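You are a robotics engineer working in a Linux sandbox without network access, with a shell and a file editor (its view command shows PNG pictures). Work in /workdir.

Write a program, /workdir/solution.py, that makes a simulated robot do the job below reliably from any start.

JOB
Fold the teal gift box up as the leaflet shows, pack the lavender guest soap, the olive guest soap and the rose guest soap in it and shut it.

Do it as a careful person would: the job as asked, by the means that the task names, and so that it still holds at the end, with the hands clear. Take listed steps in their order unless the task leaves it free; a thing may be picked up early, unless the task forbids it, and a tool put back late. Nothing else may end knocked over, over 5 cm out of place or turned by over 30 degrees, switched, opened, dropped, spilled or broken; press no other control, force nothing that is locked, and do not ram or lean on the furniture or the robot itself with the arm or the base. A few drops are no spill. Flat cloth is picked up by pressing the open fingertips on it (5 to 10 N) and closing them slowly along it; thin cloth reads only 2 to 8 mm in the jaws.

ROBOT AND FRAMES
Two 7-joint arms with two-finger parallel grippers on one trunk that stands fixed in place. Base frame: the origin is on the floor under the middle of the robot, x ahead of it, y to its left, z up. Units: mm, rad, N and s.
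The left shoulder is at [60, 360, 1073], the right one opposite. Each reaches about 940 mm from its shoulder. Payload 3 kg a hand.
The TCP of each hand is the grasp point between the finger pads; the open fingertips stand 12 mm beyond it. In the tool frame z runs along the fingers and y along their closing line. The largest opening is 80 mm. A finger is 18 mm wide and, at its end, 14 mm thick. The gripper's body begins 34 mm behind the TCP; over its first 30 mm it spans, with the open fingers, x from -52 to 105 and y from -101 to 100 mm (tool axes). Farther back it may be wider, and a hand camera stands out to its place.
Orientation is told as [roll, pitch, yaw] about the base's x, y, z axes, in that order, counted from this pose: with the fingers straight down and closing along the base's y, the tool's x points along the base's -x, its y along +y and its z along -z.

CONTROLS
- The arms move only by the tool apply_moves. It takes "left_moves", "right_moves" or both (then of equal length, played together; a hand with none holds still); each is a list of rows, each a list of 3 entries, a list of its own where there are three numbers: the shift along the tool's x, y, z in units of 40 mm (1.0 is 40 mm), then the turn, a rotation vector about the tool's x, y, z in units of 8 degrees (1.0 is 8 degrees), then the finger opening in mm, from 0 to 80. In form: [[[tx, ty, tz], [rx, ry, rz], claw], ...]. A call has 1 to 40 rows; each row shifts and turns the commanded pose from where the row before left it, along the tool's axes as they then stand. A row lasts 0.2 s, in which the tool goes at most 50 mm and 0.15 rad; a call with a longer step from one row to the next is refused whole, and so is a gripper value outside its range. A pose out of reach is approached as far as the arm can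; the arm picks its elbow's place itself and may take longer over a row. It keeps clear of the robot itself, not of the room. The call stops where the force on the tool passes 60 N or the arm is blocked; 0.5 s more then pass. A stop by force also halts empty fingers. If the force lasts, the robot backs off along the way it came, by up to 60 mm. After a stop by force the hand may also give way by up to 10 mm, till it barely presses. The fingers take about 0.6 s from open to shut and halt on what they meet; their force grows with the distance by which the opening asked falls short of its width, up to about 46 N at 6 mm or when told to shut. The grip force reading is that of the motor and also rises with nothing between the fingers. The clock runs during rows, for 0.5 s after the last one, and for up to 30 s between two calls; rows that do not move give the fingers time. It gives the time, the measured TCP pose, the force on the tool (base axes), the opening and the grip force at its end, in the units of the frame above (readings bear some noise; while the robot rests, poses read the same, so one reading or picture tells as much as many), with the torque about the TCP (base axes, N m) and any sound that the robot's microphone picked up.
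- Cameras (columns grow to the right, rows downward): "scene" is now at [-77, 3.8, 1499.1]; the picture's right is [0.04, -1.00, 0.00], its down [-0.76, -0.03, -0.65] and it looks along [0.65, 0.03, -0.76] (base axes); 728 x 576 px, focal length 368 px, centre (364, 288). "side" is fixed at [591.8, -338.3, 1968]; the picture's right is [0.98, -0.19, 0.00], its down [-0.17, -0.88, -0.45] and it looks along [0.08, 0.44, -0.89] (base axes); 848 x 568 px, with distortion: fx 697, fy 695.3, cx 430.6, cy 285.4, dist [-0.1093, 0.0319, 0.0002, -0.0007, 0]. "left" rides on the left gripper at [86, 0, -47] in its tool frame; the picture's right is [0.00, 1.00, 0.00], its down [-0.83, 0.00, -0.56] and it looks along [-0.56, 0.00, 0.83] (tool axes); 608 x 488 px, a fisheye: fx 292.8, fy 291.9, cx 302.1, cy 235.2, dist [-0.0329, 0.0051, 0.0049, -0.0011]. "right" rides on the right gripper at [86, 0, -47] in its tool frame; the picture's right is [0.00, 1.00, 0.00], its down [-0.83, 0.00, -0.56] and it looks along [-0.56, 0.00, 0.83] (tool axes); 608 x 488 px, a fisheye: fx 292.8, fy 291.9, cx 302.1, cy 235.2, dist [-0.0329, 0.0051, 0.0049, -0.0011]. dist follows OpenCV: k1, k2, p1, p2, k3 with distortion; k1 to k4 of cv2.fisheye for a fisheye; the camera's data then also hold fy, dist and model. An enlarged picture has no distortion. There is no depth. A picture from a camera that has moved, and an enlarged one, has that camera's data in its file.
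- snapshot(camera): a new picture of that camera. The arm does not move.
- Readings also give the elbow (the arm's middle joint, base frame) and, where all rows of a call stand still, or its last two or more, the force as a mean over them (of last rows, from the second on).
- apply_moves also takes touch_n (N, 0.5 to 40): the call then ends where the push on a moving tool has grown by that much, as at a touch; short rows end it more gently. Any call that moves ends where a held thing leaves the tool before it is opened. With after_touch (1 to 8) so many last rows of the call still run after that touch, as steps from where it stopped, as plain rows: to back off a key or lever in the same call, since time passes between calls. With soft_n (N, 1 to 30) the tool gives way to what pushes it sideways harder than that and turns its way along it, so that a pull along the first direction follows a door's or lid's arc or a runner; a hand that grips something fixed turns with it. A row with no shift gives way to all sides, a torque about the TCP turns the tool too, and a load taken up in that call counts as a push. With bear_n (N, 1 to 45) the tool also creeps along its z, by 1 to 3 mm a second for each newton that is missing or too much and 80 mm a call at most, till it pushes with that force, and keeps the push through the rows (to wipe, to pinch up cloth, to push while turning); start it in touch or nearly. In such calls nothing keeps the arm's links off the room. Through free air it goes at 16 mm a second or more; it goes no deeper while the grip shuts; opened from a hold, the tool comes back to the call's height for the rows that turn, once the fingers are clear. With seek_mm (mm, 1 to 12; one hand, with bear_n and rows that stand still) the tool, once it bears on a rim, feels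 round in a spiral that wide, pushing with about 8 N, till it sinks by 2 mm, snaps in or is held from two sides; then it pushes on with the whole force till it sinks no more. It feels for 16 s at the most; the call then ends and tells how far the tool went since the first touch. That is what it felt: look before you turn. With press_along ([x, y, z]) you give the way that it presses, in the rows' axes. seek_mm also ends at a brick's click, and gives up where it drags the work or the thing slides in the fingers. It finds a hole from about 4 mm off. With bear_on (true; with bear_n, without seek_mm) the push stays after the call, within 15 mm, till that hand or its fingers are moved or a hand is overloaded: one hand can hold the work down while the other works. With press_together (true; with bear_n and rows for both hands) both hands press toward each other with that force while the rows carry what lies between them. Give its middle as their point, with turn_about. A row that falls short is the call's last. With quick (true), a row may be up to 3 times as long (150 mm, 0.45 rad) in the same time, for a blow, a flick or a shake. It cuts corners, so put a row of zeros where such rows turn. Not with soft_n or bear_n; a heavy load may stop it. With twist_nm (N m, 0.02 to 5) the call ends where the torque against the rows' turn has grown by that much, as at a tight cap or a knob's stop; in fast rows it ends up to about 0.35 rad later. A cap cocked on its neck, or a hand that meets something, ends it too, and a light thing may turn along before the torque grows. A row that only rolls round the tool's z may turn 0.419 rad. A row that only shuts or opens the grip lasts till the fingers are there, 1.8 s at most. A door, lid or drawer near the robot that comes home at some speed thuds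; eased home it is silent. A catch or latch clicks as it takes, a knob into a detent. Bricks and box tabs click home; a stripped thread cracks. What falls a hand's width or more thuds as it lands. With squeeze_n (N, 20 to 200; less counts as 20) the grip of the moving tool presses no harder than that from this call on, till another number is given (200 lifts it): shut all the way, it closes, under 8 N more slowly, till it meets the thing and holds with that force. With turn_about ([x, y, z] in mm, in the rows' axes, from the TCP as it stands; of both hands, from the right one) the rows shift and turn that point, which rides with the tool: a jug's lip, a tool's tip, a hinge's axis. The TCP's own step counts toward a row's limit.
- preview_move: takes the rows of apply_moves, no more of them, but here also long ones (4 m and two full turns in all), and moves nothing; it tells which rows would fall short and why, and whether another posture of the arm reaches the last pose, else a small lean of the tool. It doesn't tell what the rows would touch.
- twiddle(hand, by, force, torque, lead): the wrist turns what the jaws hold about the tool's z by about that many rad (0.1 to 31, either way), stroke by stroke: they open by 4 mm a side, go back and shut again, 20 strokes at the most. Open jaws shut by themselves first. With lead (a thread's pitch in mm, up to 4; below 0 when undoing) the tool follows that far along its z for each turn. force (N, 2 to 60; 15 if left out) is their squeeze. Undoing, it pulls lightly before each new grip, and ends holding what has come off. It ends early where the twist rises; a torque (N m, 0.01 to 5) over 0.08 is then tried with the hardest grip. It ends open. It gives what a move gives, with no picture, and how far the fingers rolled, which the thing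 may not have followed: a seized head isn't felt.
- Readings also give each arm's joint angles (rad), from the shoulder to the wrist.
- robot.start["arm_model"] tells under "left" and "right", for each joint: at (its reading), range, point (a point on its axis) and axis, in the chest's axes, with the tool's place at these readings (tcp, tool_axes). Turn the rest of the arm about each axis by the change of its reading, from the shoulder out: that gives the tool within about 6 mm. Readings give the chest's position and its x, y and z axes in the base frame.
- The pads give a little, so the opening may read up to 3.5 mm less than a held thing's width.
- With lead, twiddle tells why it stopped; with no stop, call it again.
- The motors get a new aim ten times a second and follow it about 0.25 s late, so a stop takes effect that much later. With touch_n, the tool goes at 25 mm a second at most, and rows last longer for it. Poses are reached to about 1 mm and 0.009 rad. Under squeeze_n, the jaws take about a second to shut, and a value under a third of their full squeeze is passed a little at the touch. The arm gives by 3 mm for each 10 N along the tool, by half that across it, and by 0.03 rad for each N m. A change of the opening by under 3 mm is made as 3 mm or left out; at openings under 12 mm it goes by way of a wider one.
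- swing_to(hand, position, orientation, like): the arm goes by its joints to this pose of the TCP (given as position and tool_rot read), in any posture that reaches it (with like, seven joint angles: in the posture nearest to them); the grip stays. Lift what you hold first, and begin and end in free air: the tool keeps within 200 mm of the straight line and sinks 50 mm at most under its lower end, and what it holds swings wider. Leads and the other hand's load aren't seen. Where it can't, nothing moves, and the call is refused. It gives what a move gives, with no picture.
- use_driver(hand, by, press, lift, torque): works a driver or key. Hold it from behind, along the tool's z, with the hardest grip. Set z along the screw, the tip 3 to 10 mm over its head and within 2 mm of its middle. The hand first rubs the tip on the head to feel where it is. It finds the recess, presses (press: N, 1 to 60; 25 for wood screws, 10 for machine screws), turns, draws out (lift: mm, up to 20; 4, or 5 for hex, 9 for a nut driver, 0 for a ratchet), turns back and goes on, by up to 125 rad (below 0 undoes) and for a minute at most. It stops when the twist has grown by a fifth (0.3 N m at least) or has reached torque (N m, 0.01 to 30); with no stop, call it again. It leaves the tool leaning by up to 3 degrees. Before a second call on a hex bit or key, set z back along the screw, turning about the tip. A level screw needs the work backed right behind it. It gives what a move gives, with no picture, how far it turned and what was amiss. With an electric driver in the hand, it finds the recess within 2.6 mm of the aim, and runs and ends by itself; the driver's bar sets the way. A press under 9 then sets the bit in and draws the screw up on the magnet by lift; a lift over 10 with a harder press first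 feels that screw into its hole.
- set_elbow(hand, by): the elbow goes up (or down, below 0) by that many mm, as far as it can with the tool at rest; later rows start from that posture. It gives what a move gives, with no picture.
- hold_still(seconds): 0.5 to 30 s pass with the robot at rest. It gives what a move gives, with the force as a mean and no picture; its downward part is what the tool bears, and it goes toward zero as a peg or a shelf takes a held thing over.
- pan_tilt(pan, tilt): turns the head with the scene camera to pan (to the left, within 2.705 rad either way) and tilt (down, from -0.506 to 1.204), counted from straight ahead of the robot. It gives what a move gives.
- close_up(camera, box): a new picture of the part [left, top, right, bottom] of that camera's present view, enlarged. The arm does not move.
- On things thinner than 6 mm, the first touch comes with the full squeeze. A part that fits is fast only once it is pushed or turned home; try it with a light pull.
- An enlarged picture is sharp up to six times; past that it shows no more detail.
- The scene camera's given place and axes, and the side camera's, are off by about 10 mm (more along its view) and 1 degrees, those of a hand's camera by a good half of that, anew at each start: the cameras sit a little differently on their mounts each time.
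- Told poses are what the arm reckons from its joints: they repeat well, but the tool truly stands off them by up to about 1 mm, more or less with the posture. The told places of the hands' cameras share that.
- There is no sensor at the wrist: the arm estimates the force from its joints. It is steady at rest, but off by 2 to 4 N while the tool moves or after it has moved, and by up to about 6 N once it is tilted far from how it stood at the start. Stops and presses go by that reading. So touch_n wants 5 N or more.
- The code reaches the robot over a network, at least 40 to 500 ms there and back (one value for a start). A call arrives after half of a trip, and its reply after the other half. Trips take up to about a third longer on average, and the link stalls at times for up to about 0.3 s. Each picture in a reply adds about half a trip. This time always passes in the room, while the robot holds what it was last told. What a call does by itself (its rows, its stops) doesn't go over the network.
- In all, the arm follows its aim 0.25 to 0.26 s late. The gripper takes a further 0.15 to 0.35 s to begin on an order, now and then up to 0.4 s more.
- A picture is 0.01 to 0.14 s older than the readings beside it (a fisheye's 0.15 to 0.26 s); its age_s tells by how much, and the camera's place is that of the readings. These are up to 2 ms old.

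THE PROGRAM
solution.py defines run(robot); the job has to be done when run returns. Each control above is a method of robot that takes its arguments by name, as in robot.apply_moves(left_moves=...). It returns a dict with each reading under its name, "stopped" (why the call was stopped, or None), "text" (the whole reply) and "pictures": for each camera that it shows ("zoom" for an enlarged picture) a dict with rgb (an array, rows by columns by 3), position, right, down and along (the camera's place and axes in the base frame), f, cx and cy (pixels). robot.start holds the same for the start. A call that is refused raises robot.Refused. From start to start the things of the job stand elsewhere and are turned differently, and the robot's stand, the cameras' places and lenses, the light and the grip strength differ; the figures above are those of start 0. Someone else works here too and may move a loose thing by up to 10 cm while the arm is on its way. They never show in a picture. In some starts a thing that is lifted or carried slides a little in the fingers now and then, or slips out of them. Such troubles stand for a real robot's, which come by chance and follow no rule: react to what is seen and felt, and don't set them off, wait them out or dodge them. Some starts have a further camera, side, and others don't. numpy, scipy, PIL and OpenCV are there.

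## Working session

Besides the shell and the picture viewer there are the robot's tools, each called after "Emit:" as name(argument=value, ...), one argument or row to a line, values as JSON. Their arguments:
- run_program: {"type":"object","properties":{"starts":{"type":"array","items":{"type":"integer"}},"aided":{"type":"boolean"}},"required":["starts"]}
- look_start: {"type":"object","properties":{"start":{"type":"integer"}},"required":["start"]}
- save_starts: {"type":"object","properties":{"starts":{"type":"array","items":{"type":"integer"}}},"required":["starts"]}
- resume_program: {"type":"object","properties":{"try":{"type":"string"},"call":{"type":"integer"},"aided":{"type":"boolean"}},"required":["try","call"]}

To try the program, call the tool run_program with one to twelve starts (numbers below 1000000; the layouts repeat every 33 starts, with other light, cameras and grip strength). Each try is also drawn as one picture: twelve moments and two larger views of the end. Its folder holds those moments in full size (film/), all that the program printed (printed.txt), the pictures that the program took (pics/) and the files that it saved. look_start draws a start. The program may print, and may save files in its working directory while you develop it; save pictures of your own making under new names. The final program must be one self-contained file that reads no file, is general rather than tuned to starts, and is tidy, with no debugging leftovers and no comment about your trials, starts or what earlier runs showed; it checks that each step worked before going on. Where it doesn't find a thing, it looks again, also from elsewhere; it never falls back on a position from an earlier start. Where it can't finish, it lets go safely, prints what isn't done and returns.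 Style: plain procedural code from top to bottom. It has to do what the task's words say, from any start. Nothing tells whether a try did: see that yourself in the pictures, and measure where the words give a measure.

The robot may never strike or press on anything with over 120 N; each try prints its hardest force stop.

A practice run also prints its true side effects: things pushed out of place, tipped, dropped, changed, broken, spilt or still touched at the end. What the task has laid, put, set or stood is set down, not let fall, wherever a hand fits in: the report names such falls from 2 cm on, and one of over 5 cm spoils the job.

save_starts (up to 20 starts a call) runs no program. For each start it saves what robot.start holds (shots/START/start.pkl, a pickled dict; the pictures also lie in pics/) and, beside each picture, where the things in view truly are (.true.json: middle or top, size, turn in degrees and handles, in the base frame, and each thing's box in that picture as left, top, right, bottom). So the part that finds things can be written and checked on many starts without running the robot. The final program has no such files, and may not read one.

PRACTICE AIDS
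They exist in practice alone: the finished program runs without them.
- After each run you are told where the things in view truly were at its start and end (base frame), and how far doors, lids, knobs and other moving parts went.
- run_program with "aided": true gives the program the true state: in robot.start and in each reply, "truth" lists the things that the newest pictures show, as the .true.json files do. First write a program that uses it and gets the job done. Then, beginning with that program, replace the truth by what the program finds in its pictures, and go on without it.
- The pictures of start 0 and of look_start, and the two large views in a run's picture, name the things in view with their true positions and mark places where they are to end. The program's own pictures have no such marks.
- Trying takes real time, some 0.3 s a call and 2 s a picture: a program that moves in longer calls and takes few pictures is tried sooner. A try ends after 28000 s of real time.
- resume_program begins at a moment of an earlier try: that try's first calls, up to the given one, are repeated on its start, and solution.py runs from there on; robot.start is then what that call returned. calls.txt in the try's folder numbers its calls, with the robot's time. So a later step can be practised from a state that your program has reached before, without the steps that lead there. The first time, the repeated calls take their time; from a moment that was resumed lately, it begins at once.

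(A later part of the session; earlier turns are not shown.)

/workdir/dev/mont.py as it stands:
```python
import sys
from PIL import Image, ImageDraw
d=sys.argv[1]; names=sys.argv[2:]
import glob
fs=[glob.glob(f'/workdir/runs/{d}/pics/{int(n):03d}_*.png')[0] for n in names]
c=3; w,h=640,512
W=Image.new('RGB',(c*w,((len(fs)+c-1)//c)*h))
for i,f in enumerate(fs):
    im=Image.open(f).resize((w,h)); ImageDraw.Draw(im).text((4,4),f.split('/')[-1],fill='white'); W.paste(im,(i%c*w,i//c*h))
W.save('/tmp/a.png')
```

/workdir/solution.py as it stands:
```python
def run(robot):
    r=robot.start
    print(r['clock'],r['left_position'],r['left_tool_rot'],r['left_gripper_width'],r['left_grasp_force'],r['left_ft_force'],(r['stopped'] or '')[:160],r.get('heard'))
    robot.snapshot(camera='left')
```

Emit:
resume_program(
  try="123_start1117",
  call=266,
)

```text
start 1117: the program ran to its end; ended at 568 s after 1 calls; force stops 0; side effects: none; picture: runs/136_start1117/film.png
truly, at the start (base frame, mm): teal gift box middle [691.0, 135.0, 743.0], turned -40.0 degrees; lavender guest soap middle [661.0, -167.0, 762.0], turned 60.0 degrees; teal gift box inside top [692.0, 137.0, 744.0], turned -40.0 degrees; olive guest soap middle [600.0, -128.0, 762.0], turned 57.0 degrees; rose guest soap middle [540.0, -89.0, 762.0], turned 54.0 degrees; hand towel middle [591.0, -427.0, 1174.0], its own corners [[470.0, -423.0, 1046.0], [708.0, -444.0, 1048.0], [707.0, -421.0, 1056.0], [474.0, -412.0, 1057.0]], 6% lying open; teal gift box left front ear middle [542.0, 146.0, 743.0], turned to -0.0 degrees (shut 90.0, open 0.0); teal gift box left side middle [598.0, 213.0, 743.0], turned to 0.0 degrees (shut 90.0, open 0.0); teal gift box front wall middle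 [635.0, 70.0, 743.0], turned to -0.0 degrees (shut 90.0, open 0.0); teal gift box wall top middle [618.0, 49.0, 743.0], turned to -0.0 degrees (shut 90.0, open 0.0); teal gift box inner wall middle [600.0, 28.0, 743.0], turned to -0.0 degrees (shut 90.0, open 0.0); teal gift box left back ear middle [654.0, 278.0, 743.0], turned to 0.0 degrees (shut 90.0, open 0.0); soap drying board middle [600.0, -128.0, 746.0], turned 57.0 degrees; teal gift box back wall middle [746.0, 201.0, 743.0], turned to -0.0 degrees (shut 90.0, open 0.0); teal gift box left lid wing middle [716.0, 335.0, 743.0], turned to 0.0 degrees (shut 90.0, open 0.0); teal gift box right front ear middle [726.0, -9.0, 743.0], turned to -0.0 degrees (shut 90.0, open 0.0)
truly, at the end (base frame, mm): teal gift box middle [561.0, 153.0, 743.0], turned -5.0 degrees; lavender guest soap middle [661.0, -167.0, 762.0], turned 60.0 degrees; teal gift box inside top [561.0, 154.0, 744.0], turned -5.0 degrees; olive guest soap middle [600.0, -128.0, 762.0], turned 57.0 degrees; rose guest soap middle [540.0, -89.0, 762.0], turned 54.0 degrees; teal gift box wall top middle [556.0, 94.0, 791.0], turned to 87.8 degrees (shut 90.0, open 0.0); teal gift box inner wall middle [556.0, 98.0, 767.0], turned to 91.4 degrees (shut 90.0, open 0.0); teal gift box front wall middle [556.0, 91.0, 767.0], turned to 89.4 degrees (shut 90.0, open 0.0); teal gift box left front ear middle [489.0, 100.0, 767.0], turned to 89.6 degrees (shut 90.0, open 0.0); teal gift box right side middle [657.0, 144.0, 767.0], turned to 89.2 degrees (shut 90.0, open 0.0); teal gift box left side middle [464.0, 161.0, 767.0], turned to 89.2 degrees (shut 90.0, open 0.0); teal gift box right back ear middle [636.0, 205.0, 767.0], turned to 88.3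 degrees (shut 90.0, open 0.0); teal gift box left back ear middle [497.0, 219.0, 767.0], turned to 86.0 degrees (shut 90.0, open 0.0); teal gift box back wall middle [568.0, 232.0, 758.0], turned to 40.1 degrees (shut 90.0, open 0.0); teal gift box lid middle [573.0, 294.0, 810.0], turned to -0.3 degrees (shut 90.0, open 0.0); soap drying board middle [600.0, -128.0, 746.0], turned 57.0 degrees
truly, parts that move: teal gift box left front ear turns from 90 (shut) to 0 (open) degrees: -0 at the start, -0 to 89.6 on the way, 89.6 at the end; teal gift box left side turns from 90 (shut) to 0 (open) degrees: 0 at the start, 0 to 89.2 on the way, 89.2 at the end; teal gift box front wall turns from 90 (shut) to 0 (open) degrees: -0 at the start, -0 to 89.4 on the way, 89.4 at the end; teal gift box wall top turns from 90 (shut) to 0 (open) degrees: -0 at the start, -0 to 87.8 on the way, 87.8 at the end; teal gift box inner wall turns from 90 (shut) to 0 (open) degrees: -0 at the start, -0 to 91.4 on the way, 91.4 at the end; teal gift box left back ear turns from 90 (shut) to 0 (open) degrees: 0 at the start, 0 to 86 on the way, 86 at the end; teal gift box back wall turns from 90 (shut) to 0 (open) degrees: -0 at the start, -0 to 40.1 on the way, 40.1 at the end; teal gift box left lid wing turns from 90 (shut) to 0 (open) degrees: 0 at the start, 0 to 0 on the way, 0 at the end
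567.5 [556.9, 93.4, 783.8] [0.007, -0.002, -0.087] 39.6 0.0 [-1.5, -1.6, -0.2]  None
```

```bash
cd /workdir && paste <(sed -n 225,280p runs/123_start1117/calls.txt) <(sed -n 225,280p runs/135_start1117/calls.txt) | awk '{print $1,$2,$6,$4}' | tr '\n' ';'; echo; diff <(sed -n 1,257p runs/123_start1117/calls.txt) <(sed -n 1,257p runs/135_start1117/calls.txt) | head; python dev/mont.py 123_start1117 324 342 359 377 394 411
```

```text
225 478.9 478.9 apply_moves;226 480.8 480.8 apply_moves;227 483.5 483.5 apply_moves;228 485.3 485.3 apply_moves;229 486.6 486.6 apply_moves;230 487.8 487.8 apply_moves;231 490.1 490.1 apply_moves;232 491.3 491.3 apply_moves;233 492.9 492.9 apply_moves;234 494.1 494.1 apply_moves;235 497.0 497.0 swing_to;236 498.6 498.6 apply_moves;237 500.9 500.9 swing_to;238 503.1 503.1 apply_moves;239 503.2 503.2 close_up;240 506.8 506.8 apply_moves;241 509.5 509.5 swing_to;242 510.7 510.7 apply_moves;243 512.9 512.9 apply_moves;244 514.0 514.0 apply_moves;245 519.4 519.4 apply_moves;246 520.8 520.8 apply_moves;247 522.1 522.1 apply_moves;248 523.1 523.1 apply_moves;249 524.3 524.3 apply_moves;250 527.1 527.1 apply_moves;251 528.9 528.9 apply_moves;252 533.5 533.5 hold_still;253 534.6 534.6 apply_moves;254 536.2 536.2 apply_moves;255 539.1 539.1 swing_to;256 541.0 541.0 apply_moves;257 541.1 541.1 close_up;258 543.6 543.6 apply_moves;259 546.1 546.1 swing_to;260 547.3 547.3 apply_moves;261 549.5 549.5 apply_moves;262 550.7 550.7 apply_moves;263 556.5 556.5 apply_moves;264 560.1 560.1 hold_still;265 565.9 565.9 apply_moves;266 568.0 568.0 apply_moves;267 569.4 569.4 apply_moves;268 570.3 570.3 apply_moves;269 572.1 572.1 apply_moves;270 573.7 573.7 apply_moves;271 575.5 575.5 apply_moves;272 577.3 577.3 apply_moves;273 581.9 581.9 hold_still;274 583.0 583.0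 apply_moves;275 585.8 585.8 apply_moves;276 589.4 590.0 swing_to;277 591.4 592.0 apply_moves;278 591.5 592.1 close_up;279 592.9 593.6 close_up;280 595.8 593.9 snapshot;
```

View /tmp/a.png

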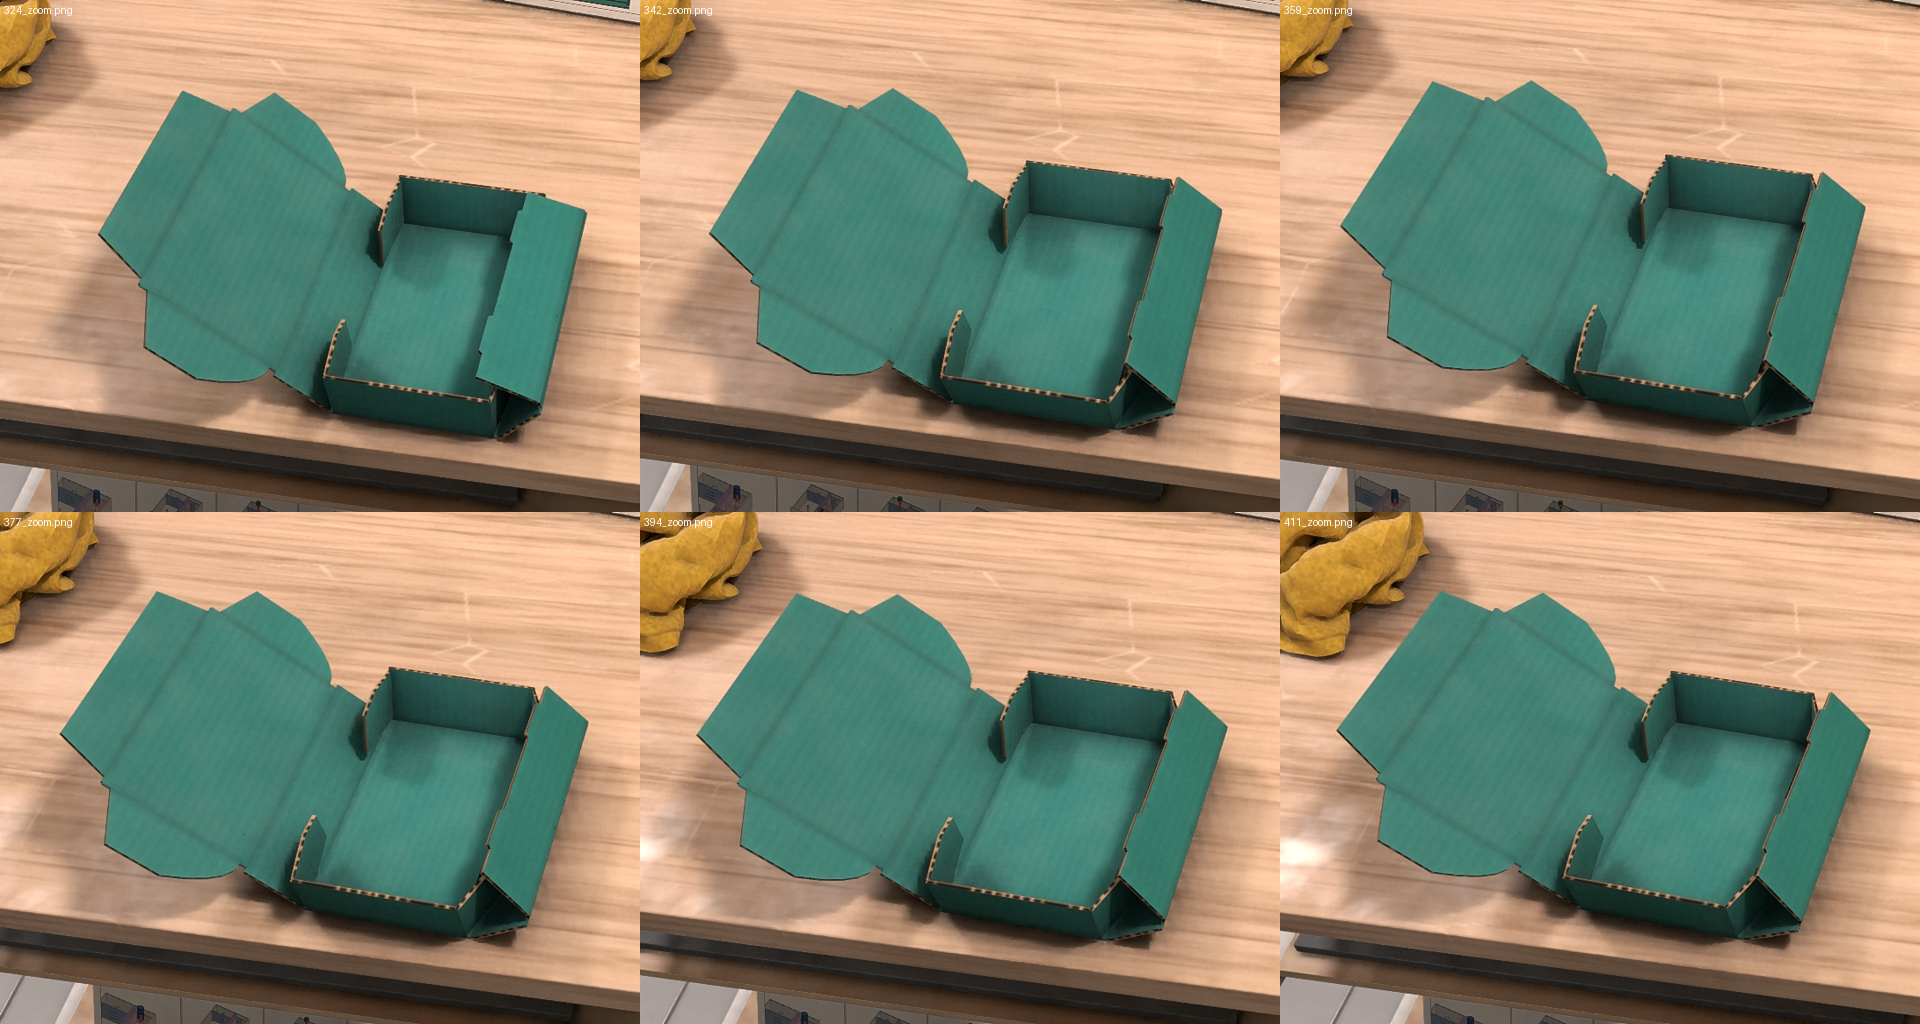

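```bash
cd /workdir && cat f.sh && cat b.sh && wc -l src/p*.py && ./f.sh && wc -l solution.py
```

```text
#!/bin/bash
cd /workdir; python - <<'F'
import glob,ast,re
s=''.join(open(f).read().strip('\n')+'\n\n\n' for f in sorted(glob.glob('src/p*.py'))).rstrip('\n')+'\n'
open('solution.py','w').write(s); t=ast.parse(s)
print(s.count('\n'),'lines; long:',[i+1 for i,l in enumerate(s.split('\n')) if len(l)>120])
names=[n.name for n in t.body if isinstance(n,(ast.FunctionDef,ast.ClassDef))]+[x.id for n in t.body if isinstance(n,ast.Assign) for x in n.targets]
print('unused',[n for n in names if len(re.findall(rf'\b{n}\b',s))<2],'dups',{n for n in names if names.count(n)>1})
for f in ast.walk(t):
    if isinstance(f,ast.FunctionDef):
        st={n.id for n in ast.walk(f) if isinstance(n,ast.Name) and isinstance(n.ctx,ast.Store)}|{a.arg for a in f.args.args}; ld={n.id for n in ast.walk(f) if isinstance(n,ast.Name) and isinstance(n.ctx,ast.Load)}
        if st-ld-{'_'}: print('unused local',f.name,st-ld)
        if st&set(names): print('shadows',f.name,st&set(names))
print([l for l in s.split('\n') if re.search(r'open\(|truth|pickle|debug|TODO',l)])
F
#!/bin/bash
cd /workdir; cat src/p*.py src/tail.py src/$1.py > solution.py; python -c "import ast;ast.parse(open('solution.py').read())"; date
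  332 src/p1_base.py
  217 src/p2_vision.py
  158 src/p3_table.py
  154 src/p4_look.py
  274 src/p5_walls.py
  160 src/p6_lid.py
  309 src/p7_soaps.py
   61 src/p8_run.py
 1665 total
1665 lines; long: []
unused ['run'] dups set()
[]
1665 solution.py
```

```bash
cd /workdir && cat src/p8_run.py && cat src/p7_soaps.py
```

```text
# ---------------------------------------------------------------- the job

MOST_RETRIES = 5


def let_go():
    """Opens the hands where they are and draws them back."""
    for hand in sorted(HANDS, key=lambda hand: length(S.read[hand + "_ft_force"])):
        S.aim[hand] = tool(hand)
        width = S.read[hand + "_gripper_width"]
        if width > S.opening[hand] + 30:
            move(hand, shifted(hand, -where(hand)[2] * UP), step=4, touch_n=8)
        if width > S.opening[hand] + 2:
            grip(hand, min(80, width + 20))
        if where(hand)[2] < 170:
            move(hand, (tool(hand) @ frame((0, 0, -45)), S.opening[hand]), step=10)
            grip(hand, 80)
            rise(hand, 120)


def attempt(step, *arguments):
    """Does a step, and where that fails lets go, looks at the box again and starts the step anew."""
    for S.retries in range(MOST_RETRIES + 1):
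        try:
            if S.retries and step is not survey:
                look()
            return step(*arguments)
        except (Stuck, S.robot.Refused) as trouble:
            print(f"{step.__name__}: {trouble}")
            let_go()
            if S.retries == MOST_RETRIES:
                raise


def run(robot):
    S.robot, S.read, S.arm_model = robot, robot.start, robot.start["arm_model"]
    S.clicks, S.unchecked, S.edge_error, S.failed_pushes = 0, {}, {}, []
    S.soaps, S.settled, S.blocked_grasps = {}, set(), []
    S.opening, S.height_error = dict.fromkeys(HANDS, 80), dict.fromkeys(HANDS, 0)
    S.aim = {hand: tool(hand) for hand in HANDS}
    S.box = dict.fromkeys([*PANELS, "x", "y", "yaw", "tipped"], 0.0)
    S.box["z"] = min(tool(hand)[2, 3] for hand in HANDS) - 240
    steps = [("finding the flat box", survey), ("finding the soaps", map_soaps),
             ("bringing the box within reach", place_blank)]
    steps += [(f"folding the {hand} side", fold_side, hand) for hand in HANDS]
    steps += [(f"folding the {hand} ears", fold_ears, hand) for hand in HANDS]
    steps += [("rolling the front wall", roll_front), ("turning the box", bring_tray, FOR_LID),
              ("folding the back wall", fold_back_wall), ("laying the lid on the table", bring_tray, FOR_WINGS)]
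    steps += [("folding a wing", fold_wing, hand) for hand in HANDS]
    steps += [("folding the flap", fold_flap), ("standing the box on its floor", bring_tray, FOR_LID)]
    steps += [(f"packing the {name} soap", pack_soap, name) for name in SOAPS]
    steps += [("checking that all soaps are in", check_soaps), ("shutting the lid", shut_lid)]
    for number, (_, *step) in enumerate(steps):
        try:
            attempt(*step)
        except (Stuck, robot.Refused):
            print("Not done:", ", ".join(words for words, *_ in steps[number:]))
            return
    print("The box is folded, packed and shut.")
# ---------------------------------------------------------------- the soaps

# Tints are the logarithms of red and of blue over green.
SOAPS = {"lavender": (0.15, 0.31), "olive": (-0.28, -0.25), "rose": (0.31, 0.13)}
LOOKALIKES = {"lavender": ["rose"], "olive": [], "rose": ["lavender"]}
SURROUNDINGS = [(0.17, -0.25), (0.18, -0.5), (0, 0), (-0.67, 0), (-0.35, 0)]  # wood, grey things and the box
OVEREXPOSED = 248
SOAP_SIZES = [(60, 36, 21), (60, 21, 36)]
BOARD_THICKNESS = 10
BETWEEN_EARS = 30  # farther from the box's middle, opening fingers would wedge against a back ear


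def in_box(point):
    return (abs(carried(np.linalg.inv(ground_frame()), point)[:2]) < (90, 52)).all()


def tint_of(rgb):
    return np.log((rgb[..., ::2] + 4) / (rgb[..., 1:2] + 4))


def true_tints(view):
    """The tints of a view and the table's tint in it, both without the view's colour cast.

    The whole room, as the scene camera shows it, is taken to be grey. The table tells how another camera differs
    from that one. Half of what it tells is put down to its gloss.
    """
    bare = MAP_CORNER + CELL * np.argwhere((S.inside > 30) & (S.room > 60))[::5, ::-1]
    bare = np.insert(bare.astype(float), 2, S.box["z"], -1)
    table = np.vstack([sample(each.rgb, project(each, bare)[None], 0) for each in (view, S.scene)])
    clear = ((table.min(-1) > 30) & (table.max(-1) < OVEREXPOSED) & (tealness(table) < 0)).all(0)
    if view.camera in HANDS:  # the hand hides the lower part of its camera's picture
        clear &= project(view, bare)[:, 1] < 0.62 * len(view.rgb)
    cast = np.median(tint_of(S.scene.rgb), (0, 1))
    if not clear.any():
        return tint_of(view.rgb) - cast, np.array(SURROUNDINGS[0])
    here, in_scene = tint_of(table[:, clear])
    cast += np.median(here - in_scene, 0) / 2
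    return tint_of(view.rgb) - cast, np.median(here, 0) - cast


def own_colour(view, tint, name, usual):
    """A soap's tint in this very view if it lies where it was last seen, else the usual one."""
    if name in S.soaps:
        top = tint[silhouette(view, block_faces(S.soaps[name])[:1]) > 0]
        if len(top) and length(np.median(top, 0) - usual) < 0.2:
            return np.median(top, 0)
    return usual


def likeness(tint, colour, table, other_soaps):
    """Above zero where a tint is nearer to this colour than to those of the surroundings and these soaps."""
    others = SURROUNDINGS + [SOAPS[name] for name in other_soaps]
    if length(table - colour) < 0.27:  # a table this much like the soap would pass for it
        others.append(table)
    return (np.min([length(tint - rival) for rival in others], 0) - length(tint - colour)).astype(np.float32)


def soaps_near(point, radius):
    return {name for name, soap in S.soaps.items() if length((middle_of(soap) - point)[:2]) < radius}


def rather_its_lookalike(name, shade, point):
    """Whether the lookalike was last seen at this point, or has this shade and was last seen nearer to it."""
    moved = length((middle_of(S.soaps[name]) - point)[:2]) if name in S.soaps and shade != name else 0
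    return not soaps_near(point, max(27, moved)).isdisjoint(LOOKALIKES[name])


def soap_patches(view, name, shade):
    """The patches in a shade that may be this soap: the middle, the part in that shade, all of it and its field."""
    tint, table = true_tints(view)
    glaring = (view.rgb[..., 0] > OVEREXPOSED) & (view.rgb[..., 2] > view.rgb[..., 1] - 6)
    tint[glaring, 0] = SOAPS["rose"][0]  # these places are redder than the camera can show
    like = likeness(tint, own_colour(view, tint, name, SOAPS[shade]), table, SOAPS.keys() - {shade}) > 0
    count, labels, stats, centres = cv2.connectedComponentsWithStats(broad_parts(like & (view.rgb.max(-1) > 40), 5))
    for label in sorted({*range(1, count)} - {*labels[[0, -1]].flat, *labels[:, [0, -1]].flat}):
        middle = seen_at(view, centres[label], S.box["z"] + 20)
        pixel = scale(view, middle)
        if pixel > 1.5 or not 700 < stats[label, cv2.CC_STAT_AREA] * pixel ** 2 < 6000:
            continue
        if mapped(S.inside, middle[:2]) < -20 or rather_its_lookalike(name, shade, middle):
            continue
        # A soap's shaded sides can have another soap's colour, so only its neighbours' colours bound it.
        core = labels == label
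        field = likeness(tint, np.median(tint[core], 0), table, soaps_near(middle, 65) - {name, shade})
        parts = cv2.connectedComponents(broad_parts((field > 0) | core, 5))[1]
        whole = parts == parts[core].max()
        if glaring[whole].mean() < 0.9:
            yield centres[label], core, whole, field


def fit_soap(view, centre, core, whole, field):
    """The soap that is most like a patch, after a score that is above zero where it is like enough."""
    best = (0, None)
    packed = in_box(seen_at(view, centre, S.box["z"] + 20))
    ground = S.box["z"] + (CARD if packed else BOARD_THICKNESS)
    blue = np.median(tint_of(view.rgb[core])[:, 1])
    for size, yaw in product(SOAP_SIZES, range(0, 180, 45)):
        soap = dict(zip("xyz", seen_at(view, centre, ground + size[2] / 2)), yaw=yaw, size=size, blue=blue)
        height = [] if view.camera == "scene" else [(soap, "z", 3)]
        score = fit(view, field, partial(block_faces, soap), place_unknowns(soap) + height, 16)
        score += overlap(view, block_faces(soap), whole) - 0.05 * SOAP_SIZES.index(size)
        top = silhouette(view, block_faces(soap)[:1]) > 0
        if core[top].sum() > top.sum() / 2:
            best = best_of([best, (score - (1.0 if packed else 1.25), soap)])
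    return best


def spot_soap(view, name):
    """The soap as a view shows it, or None. In glaring light it can have its lookalike's shade, but not its place."""
    for shade in [name] + LOOKALIKES[name]:
        _, soap = best_of([(0, None)] + [fit_soap(view, *patch) for patch in soap_patches(view, name, shade)])
        if soap:
            return soap
    return None


def soap_views(name):
    """Close views of the table, from where the soap was last seen outward, and then views from the hands."""
    park(*HANDS)
    tiles = np.mgrid[450:1000:250, -750:800:250].reshape(2, -1).T
    tiles = tiles[mapped(S.inside, tiles) > -100]
    last = middle_of(S.soaps[name])[:2] if name in S.soaps else box_place()[:2]
    for tile in [last] + sorted(tiles, key=lambda tile: length(tile - last)):
        yield close_up(np.array([[*tile, S.box["z"]]]), 210)
    for beside_box in ((0, 0, 0), (150, -60, 0), (0, -150, 0)):
        yield view_from_above("right", carried(ground_frame(), beside_box), turn=90, height=200)
    yield from (view for view in views_of_the_table() if view.camera != "scene")


def find_soap(name):
    for view in soap_views(name):
        soap = spot_soap(view, name)
        if soap:
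            S.soaps[name] = soap
            return middle_of(soap)
    raise Stuck(f"the {name} soap is not to be seen")


def map_soaps():
    """Adds the soaps to the map of the table, in which they may not stand out. The bluer lookalike is lavender."""
    taken = np.zeros(S.room.shape, np.uint8)
    for name in SOAPS:
        find_soap(name)
        outline = (block_faces(S.soaps[name])[0][:, :2] - MAP_CORNER) / CELL
        cv2.fillConvexPoly(taken, np.round(outline).astype(np.int32), 1)
    S.room = np.minimum(S.room, distance_from(taken > 0) + 2 * CELL)
    if S.soaps["rose"]["blue"] > S.soaps["lavender"]["blue"]:
        S.soaps.update(rose=S.soaps["lavender"], lavender=S.soaps["rose"])
    park(*HANDS)


def arm_stretch(hand, pose):
    """The distance from the shoulder to the wrist."""
    out = carried(pose, (0, 0, -207)) - [*SHOULDER[hand], S.read["chest position"][2]]
    return np.hypot(out @ pose[:3, 2], length(out @ pose[:3, :2]) - 88)


def crowding(pose, opening, points):
    """How far these points reach into the hand or into a margin round it."""
    x, y, z = carried(np.linalg.inv(pose), points).T
    behind_tips = TIP[2] - z
    thickness = np.interp(behind_tips, [0, 34], [FINGER_THICKNESS, 25.5])
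    fingers = [FINGER_HALF_WIDTH - abs(x), opening / 2 + thickness - abs(y), behind_tips]
    palm = [35 - abs(x), 102 - abs(y), behind_tips - 46]
    camera = [81 - abs(x - 29), 45 - abs(y), behind_tips - 46]
    return max(0, 4 + np.min([fingers, palm, camera], 1).max())


def choose_grasp(name, hands):
    """The grasp on a soap that keeps clearest of other things and is as upright as the arm's reach allows."""
    soap, grasps = S.soaps[name], []
    faces = box_faces() + [block_faces(S.soaps[other_name])[0] for other_name in S.soaps if other_name != name]
    edges = np.vstack([np.linspace(face, np.roll(face, 1, 0), 20).reshape(-1, 3) for face in faces])
    edges = edges[np.argsort(length(edges - middle_of(soap)))[:1500]]
    places = {depth: free_place(name, depth / 2) for depth in soap["size"][:2]}
    blocked = [width for point, width in S.blocked_grasps if name in soaps_near(point, 14)]
    for turn, lean, sideways, gap in product((-90, 90, 0, 180), range(-8, 41, 4), range(-12, 13, 4), (20, 9)):
        width, depth = soap["size"][:2] if turn % 180 else soap["size"][1::-1]
        height = max(8 - soap["size"][2] / 2, soap["size"][2] / 2 - 16) + abs(lean) / 12
        aside = places[depth] - np.clip(places[depth], -BETWEEN_EARS, BETWEEN_EARS)
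        aside = np.clip(aside, 6 - depth / 2, depth / 2 - 6)
        pose, opening = spot((aside, 0, height), attitude(0, (-lean, sideways)), width + gap,
                             within=frame(middle_of(soap), (soap["yaw"] + turn) * UP))
        cost = abs(lean) + 2 * abs(sideways) + 12 * crowding(pose, opening, edges) - 2.5 * width - gap
        cost += 150 * blocked.count(width)
        for hand in hands:
            stretch, twist = arm_stretch(hand, pose), abs(wrist_turn(hand, pose))
            strain = 5 * max(0, stretch - 698) + 5 * max(0, twist - 150) + twist / 60 + stretch / 50
            grasps.append(SimpleNamespace(cost=cost + strain, hand=hand, pose=pose, opening=opening, lean=lean,
                                          size=(depth, width, soap["size"][2])))
    return min(grasps, key=lambda grasp: grasp.cost)


def short_of(grasp, distance, opening=None):
    return grasp.pose @ frame((0, 0, -distance)), grasp.opening if opening is None else opening


def holds(grasp):
    width = S.read[grasp.hand + "_gripper_width"]
    return width > 17 and abs(width - grasp.size[1]) < 17


def take_soap(name):
    """Looks at the soap from close by and takes it. In a second attempt, the scene camera's new view may do."""
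    for _ in range(4):
        grasp = choose_grasp(name, HANDS)
        park(other(grasp.hand))
        travel(grasp.hand, short_of(grasp, 90, 80), elbow_out=False)
        soap = spot_soap(snapshot(grasp.hand), name) or (S.soaps[name] if S.retries else None)
        if soap is None:
            break
        earlier, S.soaps[name] = grasp, soap
        grasp = choose_grasp(name, [grasp.hand])
        if length(grasp.pose[:3, 3] - earlier.pose[:3, 3]) > 25:
            continue
        travel(grasp.hand, short_of(grasp, 70), 70)
        go(grasp.hand, short_of(grasp, 45))
        if not move(grasp.hand, short_of(grasp, 0), step=5, touch_n=8):
            move(grasp.hand, shifted(grasp.hand, 2 * UP))
            if length(tool(grasp.hand)[:3, 3] - grasp.pose[:3, 3]) > 8:
                S.blocked_grasps.append((middle_of(soap), grasp.size[1]))
                raise Stuck(f"the fingers did not get down beside the {name} soap")
        grip(grasp.hand, 0)
        if not holds(grasp):
            raise Stuck(f"the fingers did not get the {name} soap")
        grasp.middle = carried(np.linalg.inv(tool(grasp.hand)), middle_of(soap)) * [1, 0, 1]
        return grasp
    raise Stuck(f"the {name} soap is not where it was seen")


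def free_place(name, half_width):
    """The x in the box at which a soap keeps clear of the other soaps, and of the sides where the wings go."""
    places = np.arange(half_width - 80, 81 - half_width)
    gaps = [np.full(len(places), 6)]
    for other_name, soap in S.soaps.items():
        if other_name != name and in_box(middle_of(soap)):
            x = carried(np.linalg.inv(ground_frame()), block_faces(soap)[0])[:, 0]
            gaps.append(np.maximum(x.min() - places, places - x.max()) - half_width)
    return places[np.argmax(np.min(gaps, 0) - np.maximum(abs(places) - 42, 0) / 5 + places / 100)]


def release_soap(hand):
    """Opens the fingers and feels whether the soap stays down. One that clings to a pad is rocked off on the floor."""
    width, down = S.read[hand + "_gripper_width"], tool(hand)
    opening = min(80, width + 6)
    for rock in (0, 8, 10, 12):
        if rock:
            move(hand, (down, S.opening[hand]), step=4, touch_n=10)
        grip(hand, opening)
        if rock:
            move(hand, *[(down @ frame((0, 0, 4), (0, tilt, 0)), opening) for tilt in (0, rock, 0, -rock, 0)], step=2)
        move(hand, (frame(20 * UP) @ down, opening), step=5)
        if grip(hand, width - 14) < width - 8:
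            return
    raise Stuck("the soap came up with the fingers")


def lay_soap(name, grasp):
    """Carries the held soap low over the front wall and sets it down in the box."""
    def over(heading, height):
        return spot((x, 7, height), attitude(heading), 0, grasp.middle)

    # A soap that was taken at a slant comes down on one edge and settles away from the camera.
    hand, lean, (half_width, _, half_height) = grasp.hand, grasp.lean, np.array(grasp.size) / 2
    x = free_place(name, half_width) - half_width * (1 - cos(lean)) * np.sign(lean) - half_height * sin(lean)
    hang = half_height * cos(lean) + half_width * abs(sin(lean))
    low = RIM + hang + 10
    go(hand, (tool(hand) @ frame((0, 0, -30)), 0), step=10)
    behind_box = where(hand)[1] > 30
    travel(hand, over(heading_of(tool(hand)[:3, 0]) - S.box["yaw"], low), None if behind_box else low)
    travel(hand, over(180, low), RIM)
    if not holds(grasp):
        raise Stuck(f"the {name} soap slipped out of the fingers")
    move(hand, over(180, CARD + hang - 1), step=4, touch_n=10)
    if not holds(grasp) or where(hand, grasp.middle)[2] > hang + 30:
        raise Stuck(f"the {name} soap was not set down in the box")
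    if box_has_moved():
        raise Stuck("the box is no longer where it was seen")
    S.soaps[name].update(zip("xyz", carried(tool(hand), grasp.middle)), yaw=S.box["yaw"] + 90)
    release_soap(hand)
    rise(hand, 85)


def pack_soap(name):
    """Lays a soap in the box. One that has fallen in is taken up once more to be set in its place."""
    for other_name in sorted(SOAPS.keys() - {name}):
        find_soap(other_name)
    if in_box(find_soap(name)):
        if name in S.settled:
            return
        S.settled.add(name)
    grasp = take_soap(name)
    try:
        lay_soap(name, grasp)
    except Stuck:
        grip(grasp.hand, S.opening[grasp.hand])
        if holds(grasp):
            travel(grasp.hand, short_of(grasp, 90, 0))
            move(grasp.hand, short_of(grasp, 0, 0), step=5, touch_n=8)
        raise
    S.settled.add(name)
    look()
    if not in_box(find_soap(name)):
        raise Stuck(f"the {name} soap is not in the box")


def check_soaps():
    for name in SOAPS:
        pack_soap(name)
```

```bash
cd /workdir && cat src/p1_base.py
```

```text
"""Folds the teal gift box as its leaflet shows, packs the three guest soaps in it and shuts it.

Lengths are in mm and angles in degrees. The box's frame has its origin under the middle of the
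box's floor, with x along the long side, y toward the lid and z up.
"""
from functools import partial
from itertools import product
from types import SimpleNamespace

import cv2
import numpy as np
from scipy.optimize import least_squares
from scipy.spatial.transform import Rotation

HANDS = ("left", "right")
SHOULDER = {"left": np.array([60.0, 360.0]), "right": np.array([60.0, -360.0])}
PARK = {"left": (350.0, 480.0, 1060.0), "right": (345.0, -280.0, 1110.0)}
PARKED_ELBOW = {"left": 55, "right": 0}
ELBOW_OUT = {"left": 42, "right": 18}  # leaves room between the wrists where both hands work on the box
UP = np.array([0.0, 0.0, 1.0])
TIP = (0.0, 0.0, 12.0)  # between the fingertips, in the tool's frame
FINGER_HALF_WIDTH = 8.7
FINGER_THICKNESS = 13.0
TOUCH_GAP = 0.6  # how far the hand gives way after it has stopped at a touch
SWING_DIP = 50  # how far the hand may sink on its way when the arm goes by its joints

S = SimpleNamespace()  # the robot, its last readings and what is known of the things


class Stuck(Exception):
    """A step cannot go on."""


# ---------------------------------------------------------------- geometry

def cos(angle):
    return np.cos(np.radians(angle))


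def sin(angle):
    return np.sin(np.radians(angle))


def toward(heading):
    return np.stack([cos(heading), sin(heading), np.zeros_like(heading)], -1)


def heading_of(vector):
    return np.degrees(np.arctan2(vector[..., 1], vector[..., 0]))


def wrap(angle, period=360):
    return (angle + period / 2) % period - period / 2


def length(vector):
    return np.linalg.norm(vector, axis=-1)


def frame(place=(0, 0, 0), turn=(0, 0, 0)):
    matrix = np.eye(4)
    matrix[:3, :3] = Rotation.from_rotvec(np.radians(turn)).as_matrix()
    matrix[:3, 3] = place
    return matrix


def turned_about(point, turn):
    return frame(point, turn) @ frame(-np.asarray(point))


def turn_of(matrix):
    return np.degrees(Rotation.from_matrix(matrix[:3, :3]).as_rotvec())


def carried(matrix, points):
    return np.asarray(points) @ matrix[:3, :3].T + matrix[:3, 3]


# ---------------------------------------------------------------- the box

CARD = 3.0
BACK_CREASE = np.array([0.0, 61.7, 1.5])
LID_CREASE = np.array([0.0, 61.7, 49.5])  # with the back wall up
FRONT = -58.0  # y of the middle of the finished front wall
RIM = 51.0
BACK_BEND = 42.5  # the angle that the back wall springs back to from square
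KEPT_BEND = 0.58  # the part of a deep bend that stays when the card springs back
BALANCE = np.array([0.0, 46.0, 0.0])  # the flat blank's centre of mass
SIDES = {"left": -1, "right": 1}


def make_panels():
    """Each panel's parent, a point of its crease, the way it points and its outline, all as laid flat."""
    def whole(half):
        return half + [(-x, y) for x, y in reversed(half)]

    panels = {
        "floor": (None, (0, 0), (0, 1), whole([(96.5, -61.6), (96.5, 61.7)])),
        "front wall": ("floor", (0, -61.6), (0, -1), whole([(96.5, -109.6), (96.5, -61.6)])),
        "wall top": ("front wall", (0, -109.6), (0, -1), whole([(93.8, -116.4), (93.8, -109.6)])),
        "inner wall": ("wall top", (0, -116.4), (0, -1),
                       whole([(35, -162.2), (38, -165), (68, -165), (71, -162.2), (91, -162.2), (93.8, -116.4)])),
        "back wall": ("floor", (0, 61.7), (0, 1), whole([(96.5, 61.7), (96.5, 109.7)])),
        "lid": ("back wall", (0, 109.7), (0, 1), whole([(92, 109.7), (92, 222.7)])),
        "flap": ("lid", (0, 222.7), (0, 1), whole([(87, 222.7), (75, 262.7)])),
    }
    for side, s in SIDES.items():
        for part, parent, crease, out, outline in (
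                ("side", "floor", (96.5, 0), (1, 0), [(96.5, -58.2), (144.4, -58.2), (144.4, 58.2), (96.5, 58.2)]),
                ("front ear", f"{side} side", (120, -58.2), (0, -1),
                 [(99.5, -58.2), (99.5, -117.8), (132.6, -117.8), (142.5, -98), (142.5, -58.2)]),
                ("back ear", f"{side} side", (120, 58.2), (0, 1),
                 [(142.5, 58.2), (142.5, 94), (132.6, 114), (99.5, 114), (99.5, 58.2)]),
                ("wing", "lid", (92, 180), (1, 0),
                 [(92, 115), (103, 119), (118, 135), (129, 154), (132, 165), (132, 200.5), (92, 216.5)])):
            panels[f"{side} {part}"] = (parent, (s * crease[0], crease[1]), (s * out[0], out[1]),
                                        [(s * x, y) for x, y in outline[::s]])
    return panels


PANELS = make_panels()


def ground_frame():
    """The box's frame as it would be with the floor on the table."""
    return frame((S.box["x"], S.box["y"], S.box["z"]), (0, 0, S.box["yaw"]))


def tray_frame():
    """The frame of the box's floor. Tipped by 0 the box stands on its floor, and by 1 it rests on its back wall."""
    return ground_frame() @ turned_about(BACK_CREASE, (-S.box["tipped"] * S.box["back wall"], 0, 0))


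def box_faces():
    """Both faces of each panel in the base frame, anticlockwise as seen from outside."""
    placed = {None: tray_frame()}
    faces = []
    for name, (parent, crease, out, outline) in PANELS.items():
        placed[name] = placed[parent] @ turned_about((*crease, CARD / 2), S.box[name] * np.cross((*out, 0), UP))
        under = np.pad(np.array(outline, float), ((0, 0), (0, 1)))
        faces += [carried(placed[name], under + CARD * UP), carried(placed[name], under[::-1])]
    return faces


# ---------------------------------------------------------------- moving

def tool(hand):
    matrix = frame(S.read[hand + "_position"] - S.height_error[hand] * UP)
    matrix[:3, :3] = Rotation.from_euler("xyz", S.read[hand + "_tool_rot"]).as_matrix() * [-1, 1, -1]
    return matrix


def where(hand, corner=TIP):
    """Where a corner of the hand is, in the box's frame."""
    return carried(np.linalg.inv(ground_frame()) @ tool(hand), corner)


def attitude(heading, lean=(0, 0)):
    """Tool axes with the fingers down, the camera toward the heading and the wrist leant toward x and y."""
    z = -np.array([*np.tan(np.radians(lean)), 1.0])
    z /= length(z)
    y = np.cross(z, toward(heading))
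    y /= length(y)
    return np.column_stack([np.cross(y, z), y, z])


def spot(point, axes, opening, corner=TIP, within=None):
    """A waypoint that puts a corner of the hand on a point of the box's frame, or of the frame given."""
    matrix = frame(np.asarray(point) - axes @ corner)
    matrix[:3, :3] = axes
    return (ground_frame() if within is None else within) @ matrix, opening


def shifted(hand, shift=(0, 0, 0), opening=None):
    """A waypoint at a shift, along the box's axes, from where the hand is aimed."""
    return frame(ground_frame()[:3, :3] @ shift) @ S.aim[hand], S.opening[hand] if opening is None else opening


def play(paths, **options):
    """Runs one row for each waypoint of each hand's path, and tells whether the hands got to the end."""
    moves = {}
    for hand, path in paths.items():
        rows = moves[hand + "_moves"] = []
        for pose, opening in path:
            step = np.linalg.inv(S.aim[hand]) @ pose
            rows.append([(step[:3, 3] / 40).tolist(), (turn_of(step) / 8).tolist(), float(opening)])
            S.aim[hand], S.opening[hand] = pose, opening
    S.read = S.robot.apply_moves(**moves, **options)
    S.clicks += str(S.read.get("heard", "")).count("click")
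    arrived = not S.read["stopped"]
    for hand in paths:
        force = length(S.read[hand + "_ft_force"])
        miss = np.linalg.inv(tool(hand)) @ S.aim[hand]
        arrived = arrived and length(miss[:3, 3]) < 5 + 0.35 * force and length(turn_of(miss)) < 5
        # Under a load the tool stands off its aim, and the next rows count from the aim.
        if not arrived or force < 5 or "bear_n" in options:
            S.aim[hand] = tool(hand)
    return arrived


def move(hand, *waypoints, step=35, **options):
    """Goes straight from waypoint to waypoint, and tells whether the hand got to the end."""
    path, last = [], S.aim[hand]
    for pose, opening in waypoints:
        leg = np.linalg.inv(last) @ pose
        shift, turn = leg[:3, 3], turn_of(leg)
        rows = int(max(length(shift) / step, length(turn) / 8)) + 1
        path += [(last @ frame(shift * k / rows, turn * k / rows), opening) for k in range(1, rows + 1)]
        last = pose
    return all(play({hand: path[k:k + 40]}, **options) for k in range(0, len(path), 40))


def go(hand, *waypoints, **options):
    """A move that has to get to its end. A small miss is made up for."""
    arrived = move(hand, *waypoints, **options)
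    if not arrived and not S.read["stopped"] and length((tool(hand) - waypoints[-1][0])[:3, 3]) < 12:
        arrived = move(hand, waypoints[-1], **options)
    if not arrived:
        raise Stuck(f"the {hand} hand did not get where it was sent ({S.read['stopped'] or 'it fell short'})")


def grip(hand, opening, **options):
    """Opens or shuts the fingers and gives the opening that they came to."""
    move(hand, shifted(hand, opening=opening), **options)
    return S.read[hand + "_gripper_width"]


def touch_down(hand, depth, step=1.5):
    if move(hand, shifted(hand, -depth * UP), step=step, touch_n=6) or not S.read["stopped"]:
        raise Stuck(f"the {hand} hand felt nothing under it")


def bear(hand, force, along=-UP, **options):
    """Presses along a direction of the box's frame."""
    along = tool(hand)[:3, :3].T @ ground_frame()[:3, :3] @ along
    play({hand: [shifted(hand)] * 6}, bear_n=force, press_along=along.tolist(), **options)


def wait(seconds):
    S.read = S.robot.hold_still(seconds=seconds)


def rise(hand, height):
    """Lifts the fingertips to a height over the table, first easing off what they press on."""
    if length(S.read[hand + "_ft_force"]) > 8:
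        move(hand, shifted(hand, 20 * UP), step=8)
        S.aim[hand] = tool(hand)
    if where(hand)[2] < height - 5:
        move(hand, shifted(hand, (height - where(hand)[2]) * UP), step=20)


def wrist_turn(hand, pose):
    """How far the wrist is turned from the middle of its range."""
    return wrap(heading_of(pose[:3, 0]) - heading_of(SHOULDER[hand] - pose[:2, 3]) - 45 * SIDES[hand])


def clear_height():
    return max(100, np.vstack(box_faces())[:, 2].max() - S.box["z"] + 50)


def above(pose, height):
    """A pose, raised if need be so that the fingertips are this high over the table."""
    return frame(max(0, S.box["z"] + height - carried(pose, TIP)[2]) * UP) @ pose


def posture(hand, pose, swivel):
    """Joint angles, in rad, that put the tool at a pose with the elbow swung outward by an angle."""
    model, side = S.arm_model[hand], SIDES[hand]

    def misses(angles):
        link, joints = frame(S.read["chest position"]), []
        for point, axis, turn in zip(model["point"], np.array(model["axis"]), np.degrees(angles - model["at"])):
            joints.append(carried(link, point))
            link = link @ turned_about(point, turn * axis)
        elbow, wrist = joints[3] - joints[0], joints[4] - joints[0]
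        out = np.cross(wrist, UP)
        swung = np.degrees(np.arctan2(side * elbow @ out, elbow @ np.cross(out, wrist) / length(wrist)))
        askew = link[:3, :3] @ np.transpose(model["tool_axes"]) - pose[:3, :3]
        return [*(carried(link, model["tcp"]) - pose[:3, 3]), *(100 * askew.ravel()), swung - swivel]

    bearing = side * heading_of(pose[:2, 3] - SHOULDER[hand])
    guess = [bearing - 1.6 * swivel, 45, 1.5 * swivel, 120, -1.5 * swivel, 55, -side * wrist_turn(hand, pose) - 45]
    angles = least_squares(misses, np.radians(guess), max_nfev=40).x
    if swivel and angles[1] < 0:  # the shoulder's three joints give the same posture in two ways
        angles[:3] = angles[:3] * [1, -1, 1] + [np.pi, 0, np.pi]
    middle = np.mean(model["range"], 1)
    return middle + wrap(angles - middle, 2 * np.pi)


def swing(hand, pose, swivel=0):
    """Goes through free air by the joints, and tells whether the robot found a way."""
    orientation = Rotation.from_matrix(pose[:3, :3] * [-1, 1, -1]).as_euler("xyz")
    try:
        S.read = S.robot.swing_to(hand=hand, position=pose[:3, 3].tolist(), orientation=orientation.tolist(),
                                  like=posture(hand, pose, swivel).tolist())
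    except S.robot.Refused:
        return False
    S.aim[hand] = tool(hand)
    return True


def is_parked(hand):
    return length(tool(hand)[:3, 3] - PARK[hand]) < 10


def travel(hand, waypoint, height=None, elbow_out=True):
    """Goes up, across and down to a waypoint, with the wrist turning the way that its joint allows."""
    height, (end, opening) = height or clear_height(), waypoint
    over = above(end, height)
    way = over[:3, 3] - PARK[hand]
    if is_parked(hand) and length(way) > 10:
        move(hand, (frame(0.4 * way) @ S.aim[hand], opening), step=45)
        swing(hand, above(frame(-0.08 * way) @ over, clear_height() + SWING_DIP), ELBOW_OUT[hand] * elbow_out)
    rise(hand, height)
    start = S.aim[hand]
    turn = wrist_turn(hand, end) - wrist_turn(hand, start)
    turn += wrap(heading_of(end[:3, 0]) - heading_of(start[:3, 0]) - turn)
    halfway = frame((over[:3, 3] - start[:3, 3]) / 2) @ turned_about(start[:3, 3], turn / 2 * UP) @ start
    go(hand, *[(pose, opening) for pose in ([halfway] if abs(turn) > 120 else []) + [over, end]])


def park(*hands):
    """Takes the arms out of the scene camera's view of the work."""
    hands = [hand for hand in hands if not is_parked(hand)]
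    for hand in hands:
        rise(hand, clear_height() + SWING_DIP)
    for hand in hands:
        pose, opening = spot(PARK[hand], attitude(180), S.opening[hand], (0, 0, 0), np.eye(4))
        swing(hand, frame(0.4 * (tool(hand)[:3, 3] - PARK[hand])) @ pose, PARKED_ELBOW[hand])
        travel(hand, (pose, opening))
```

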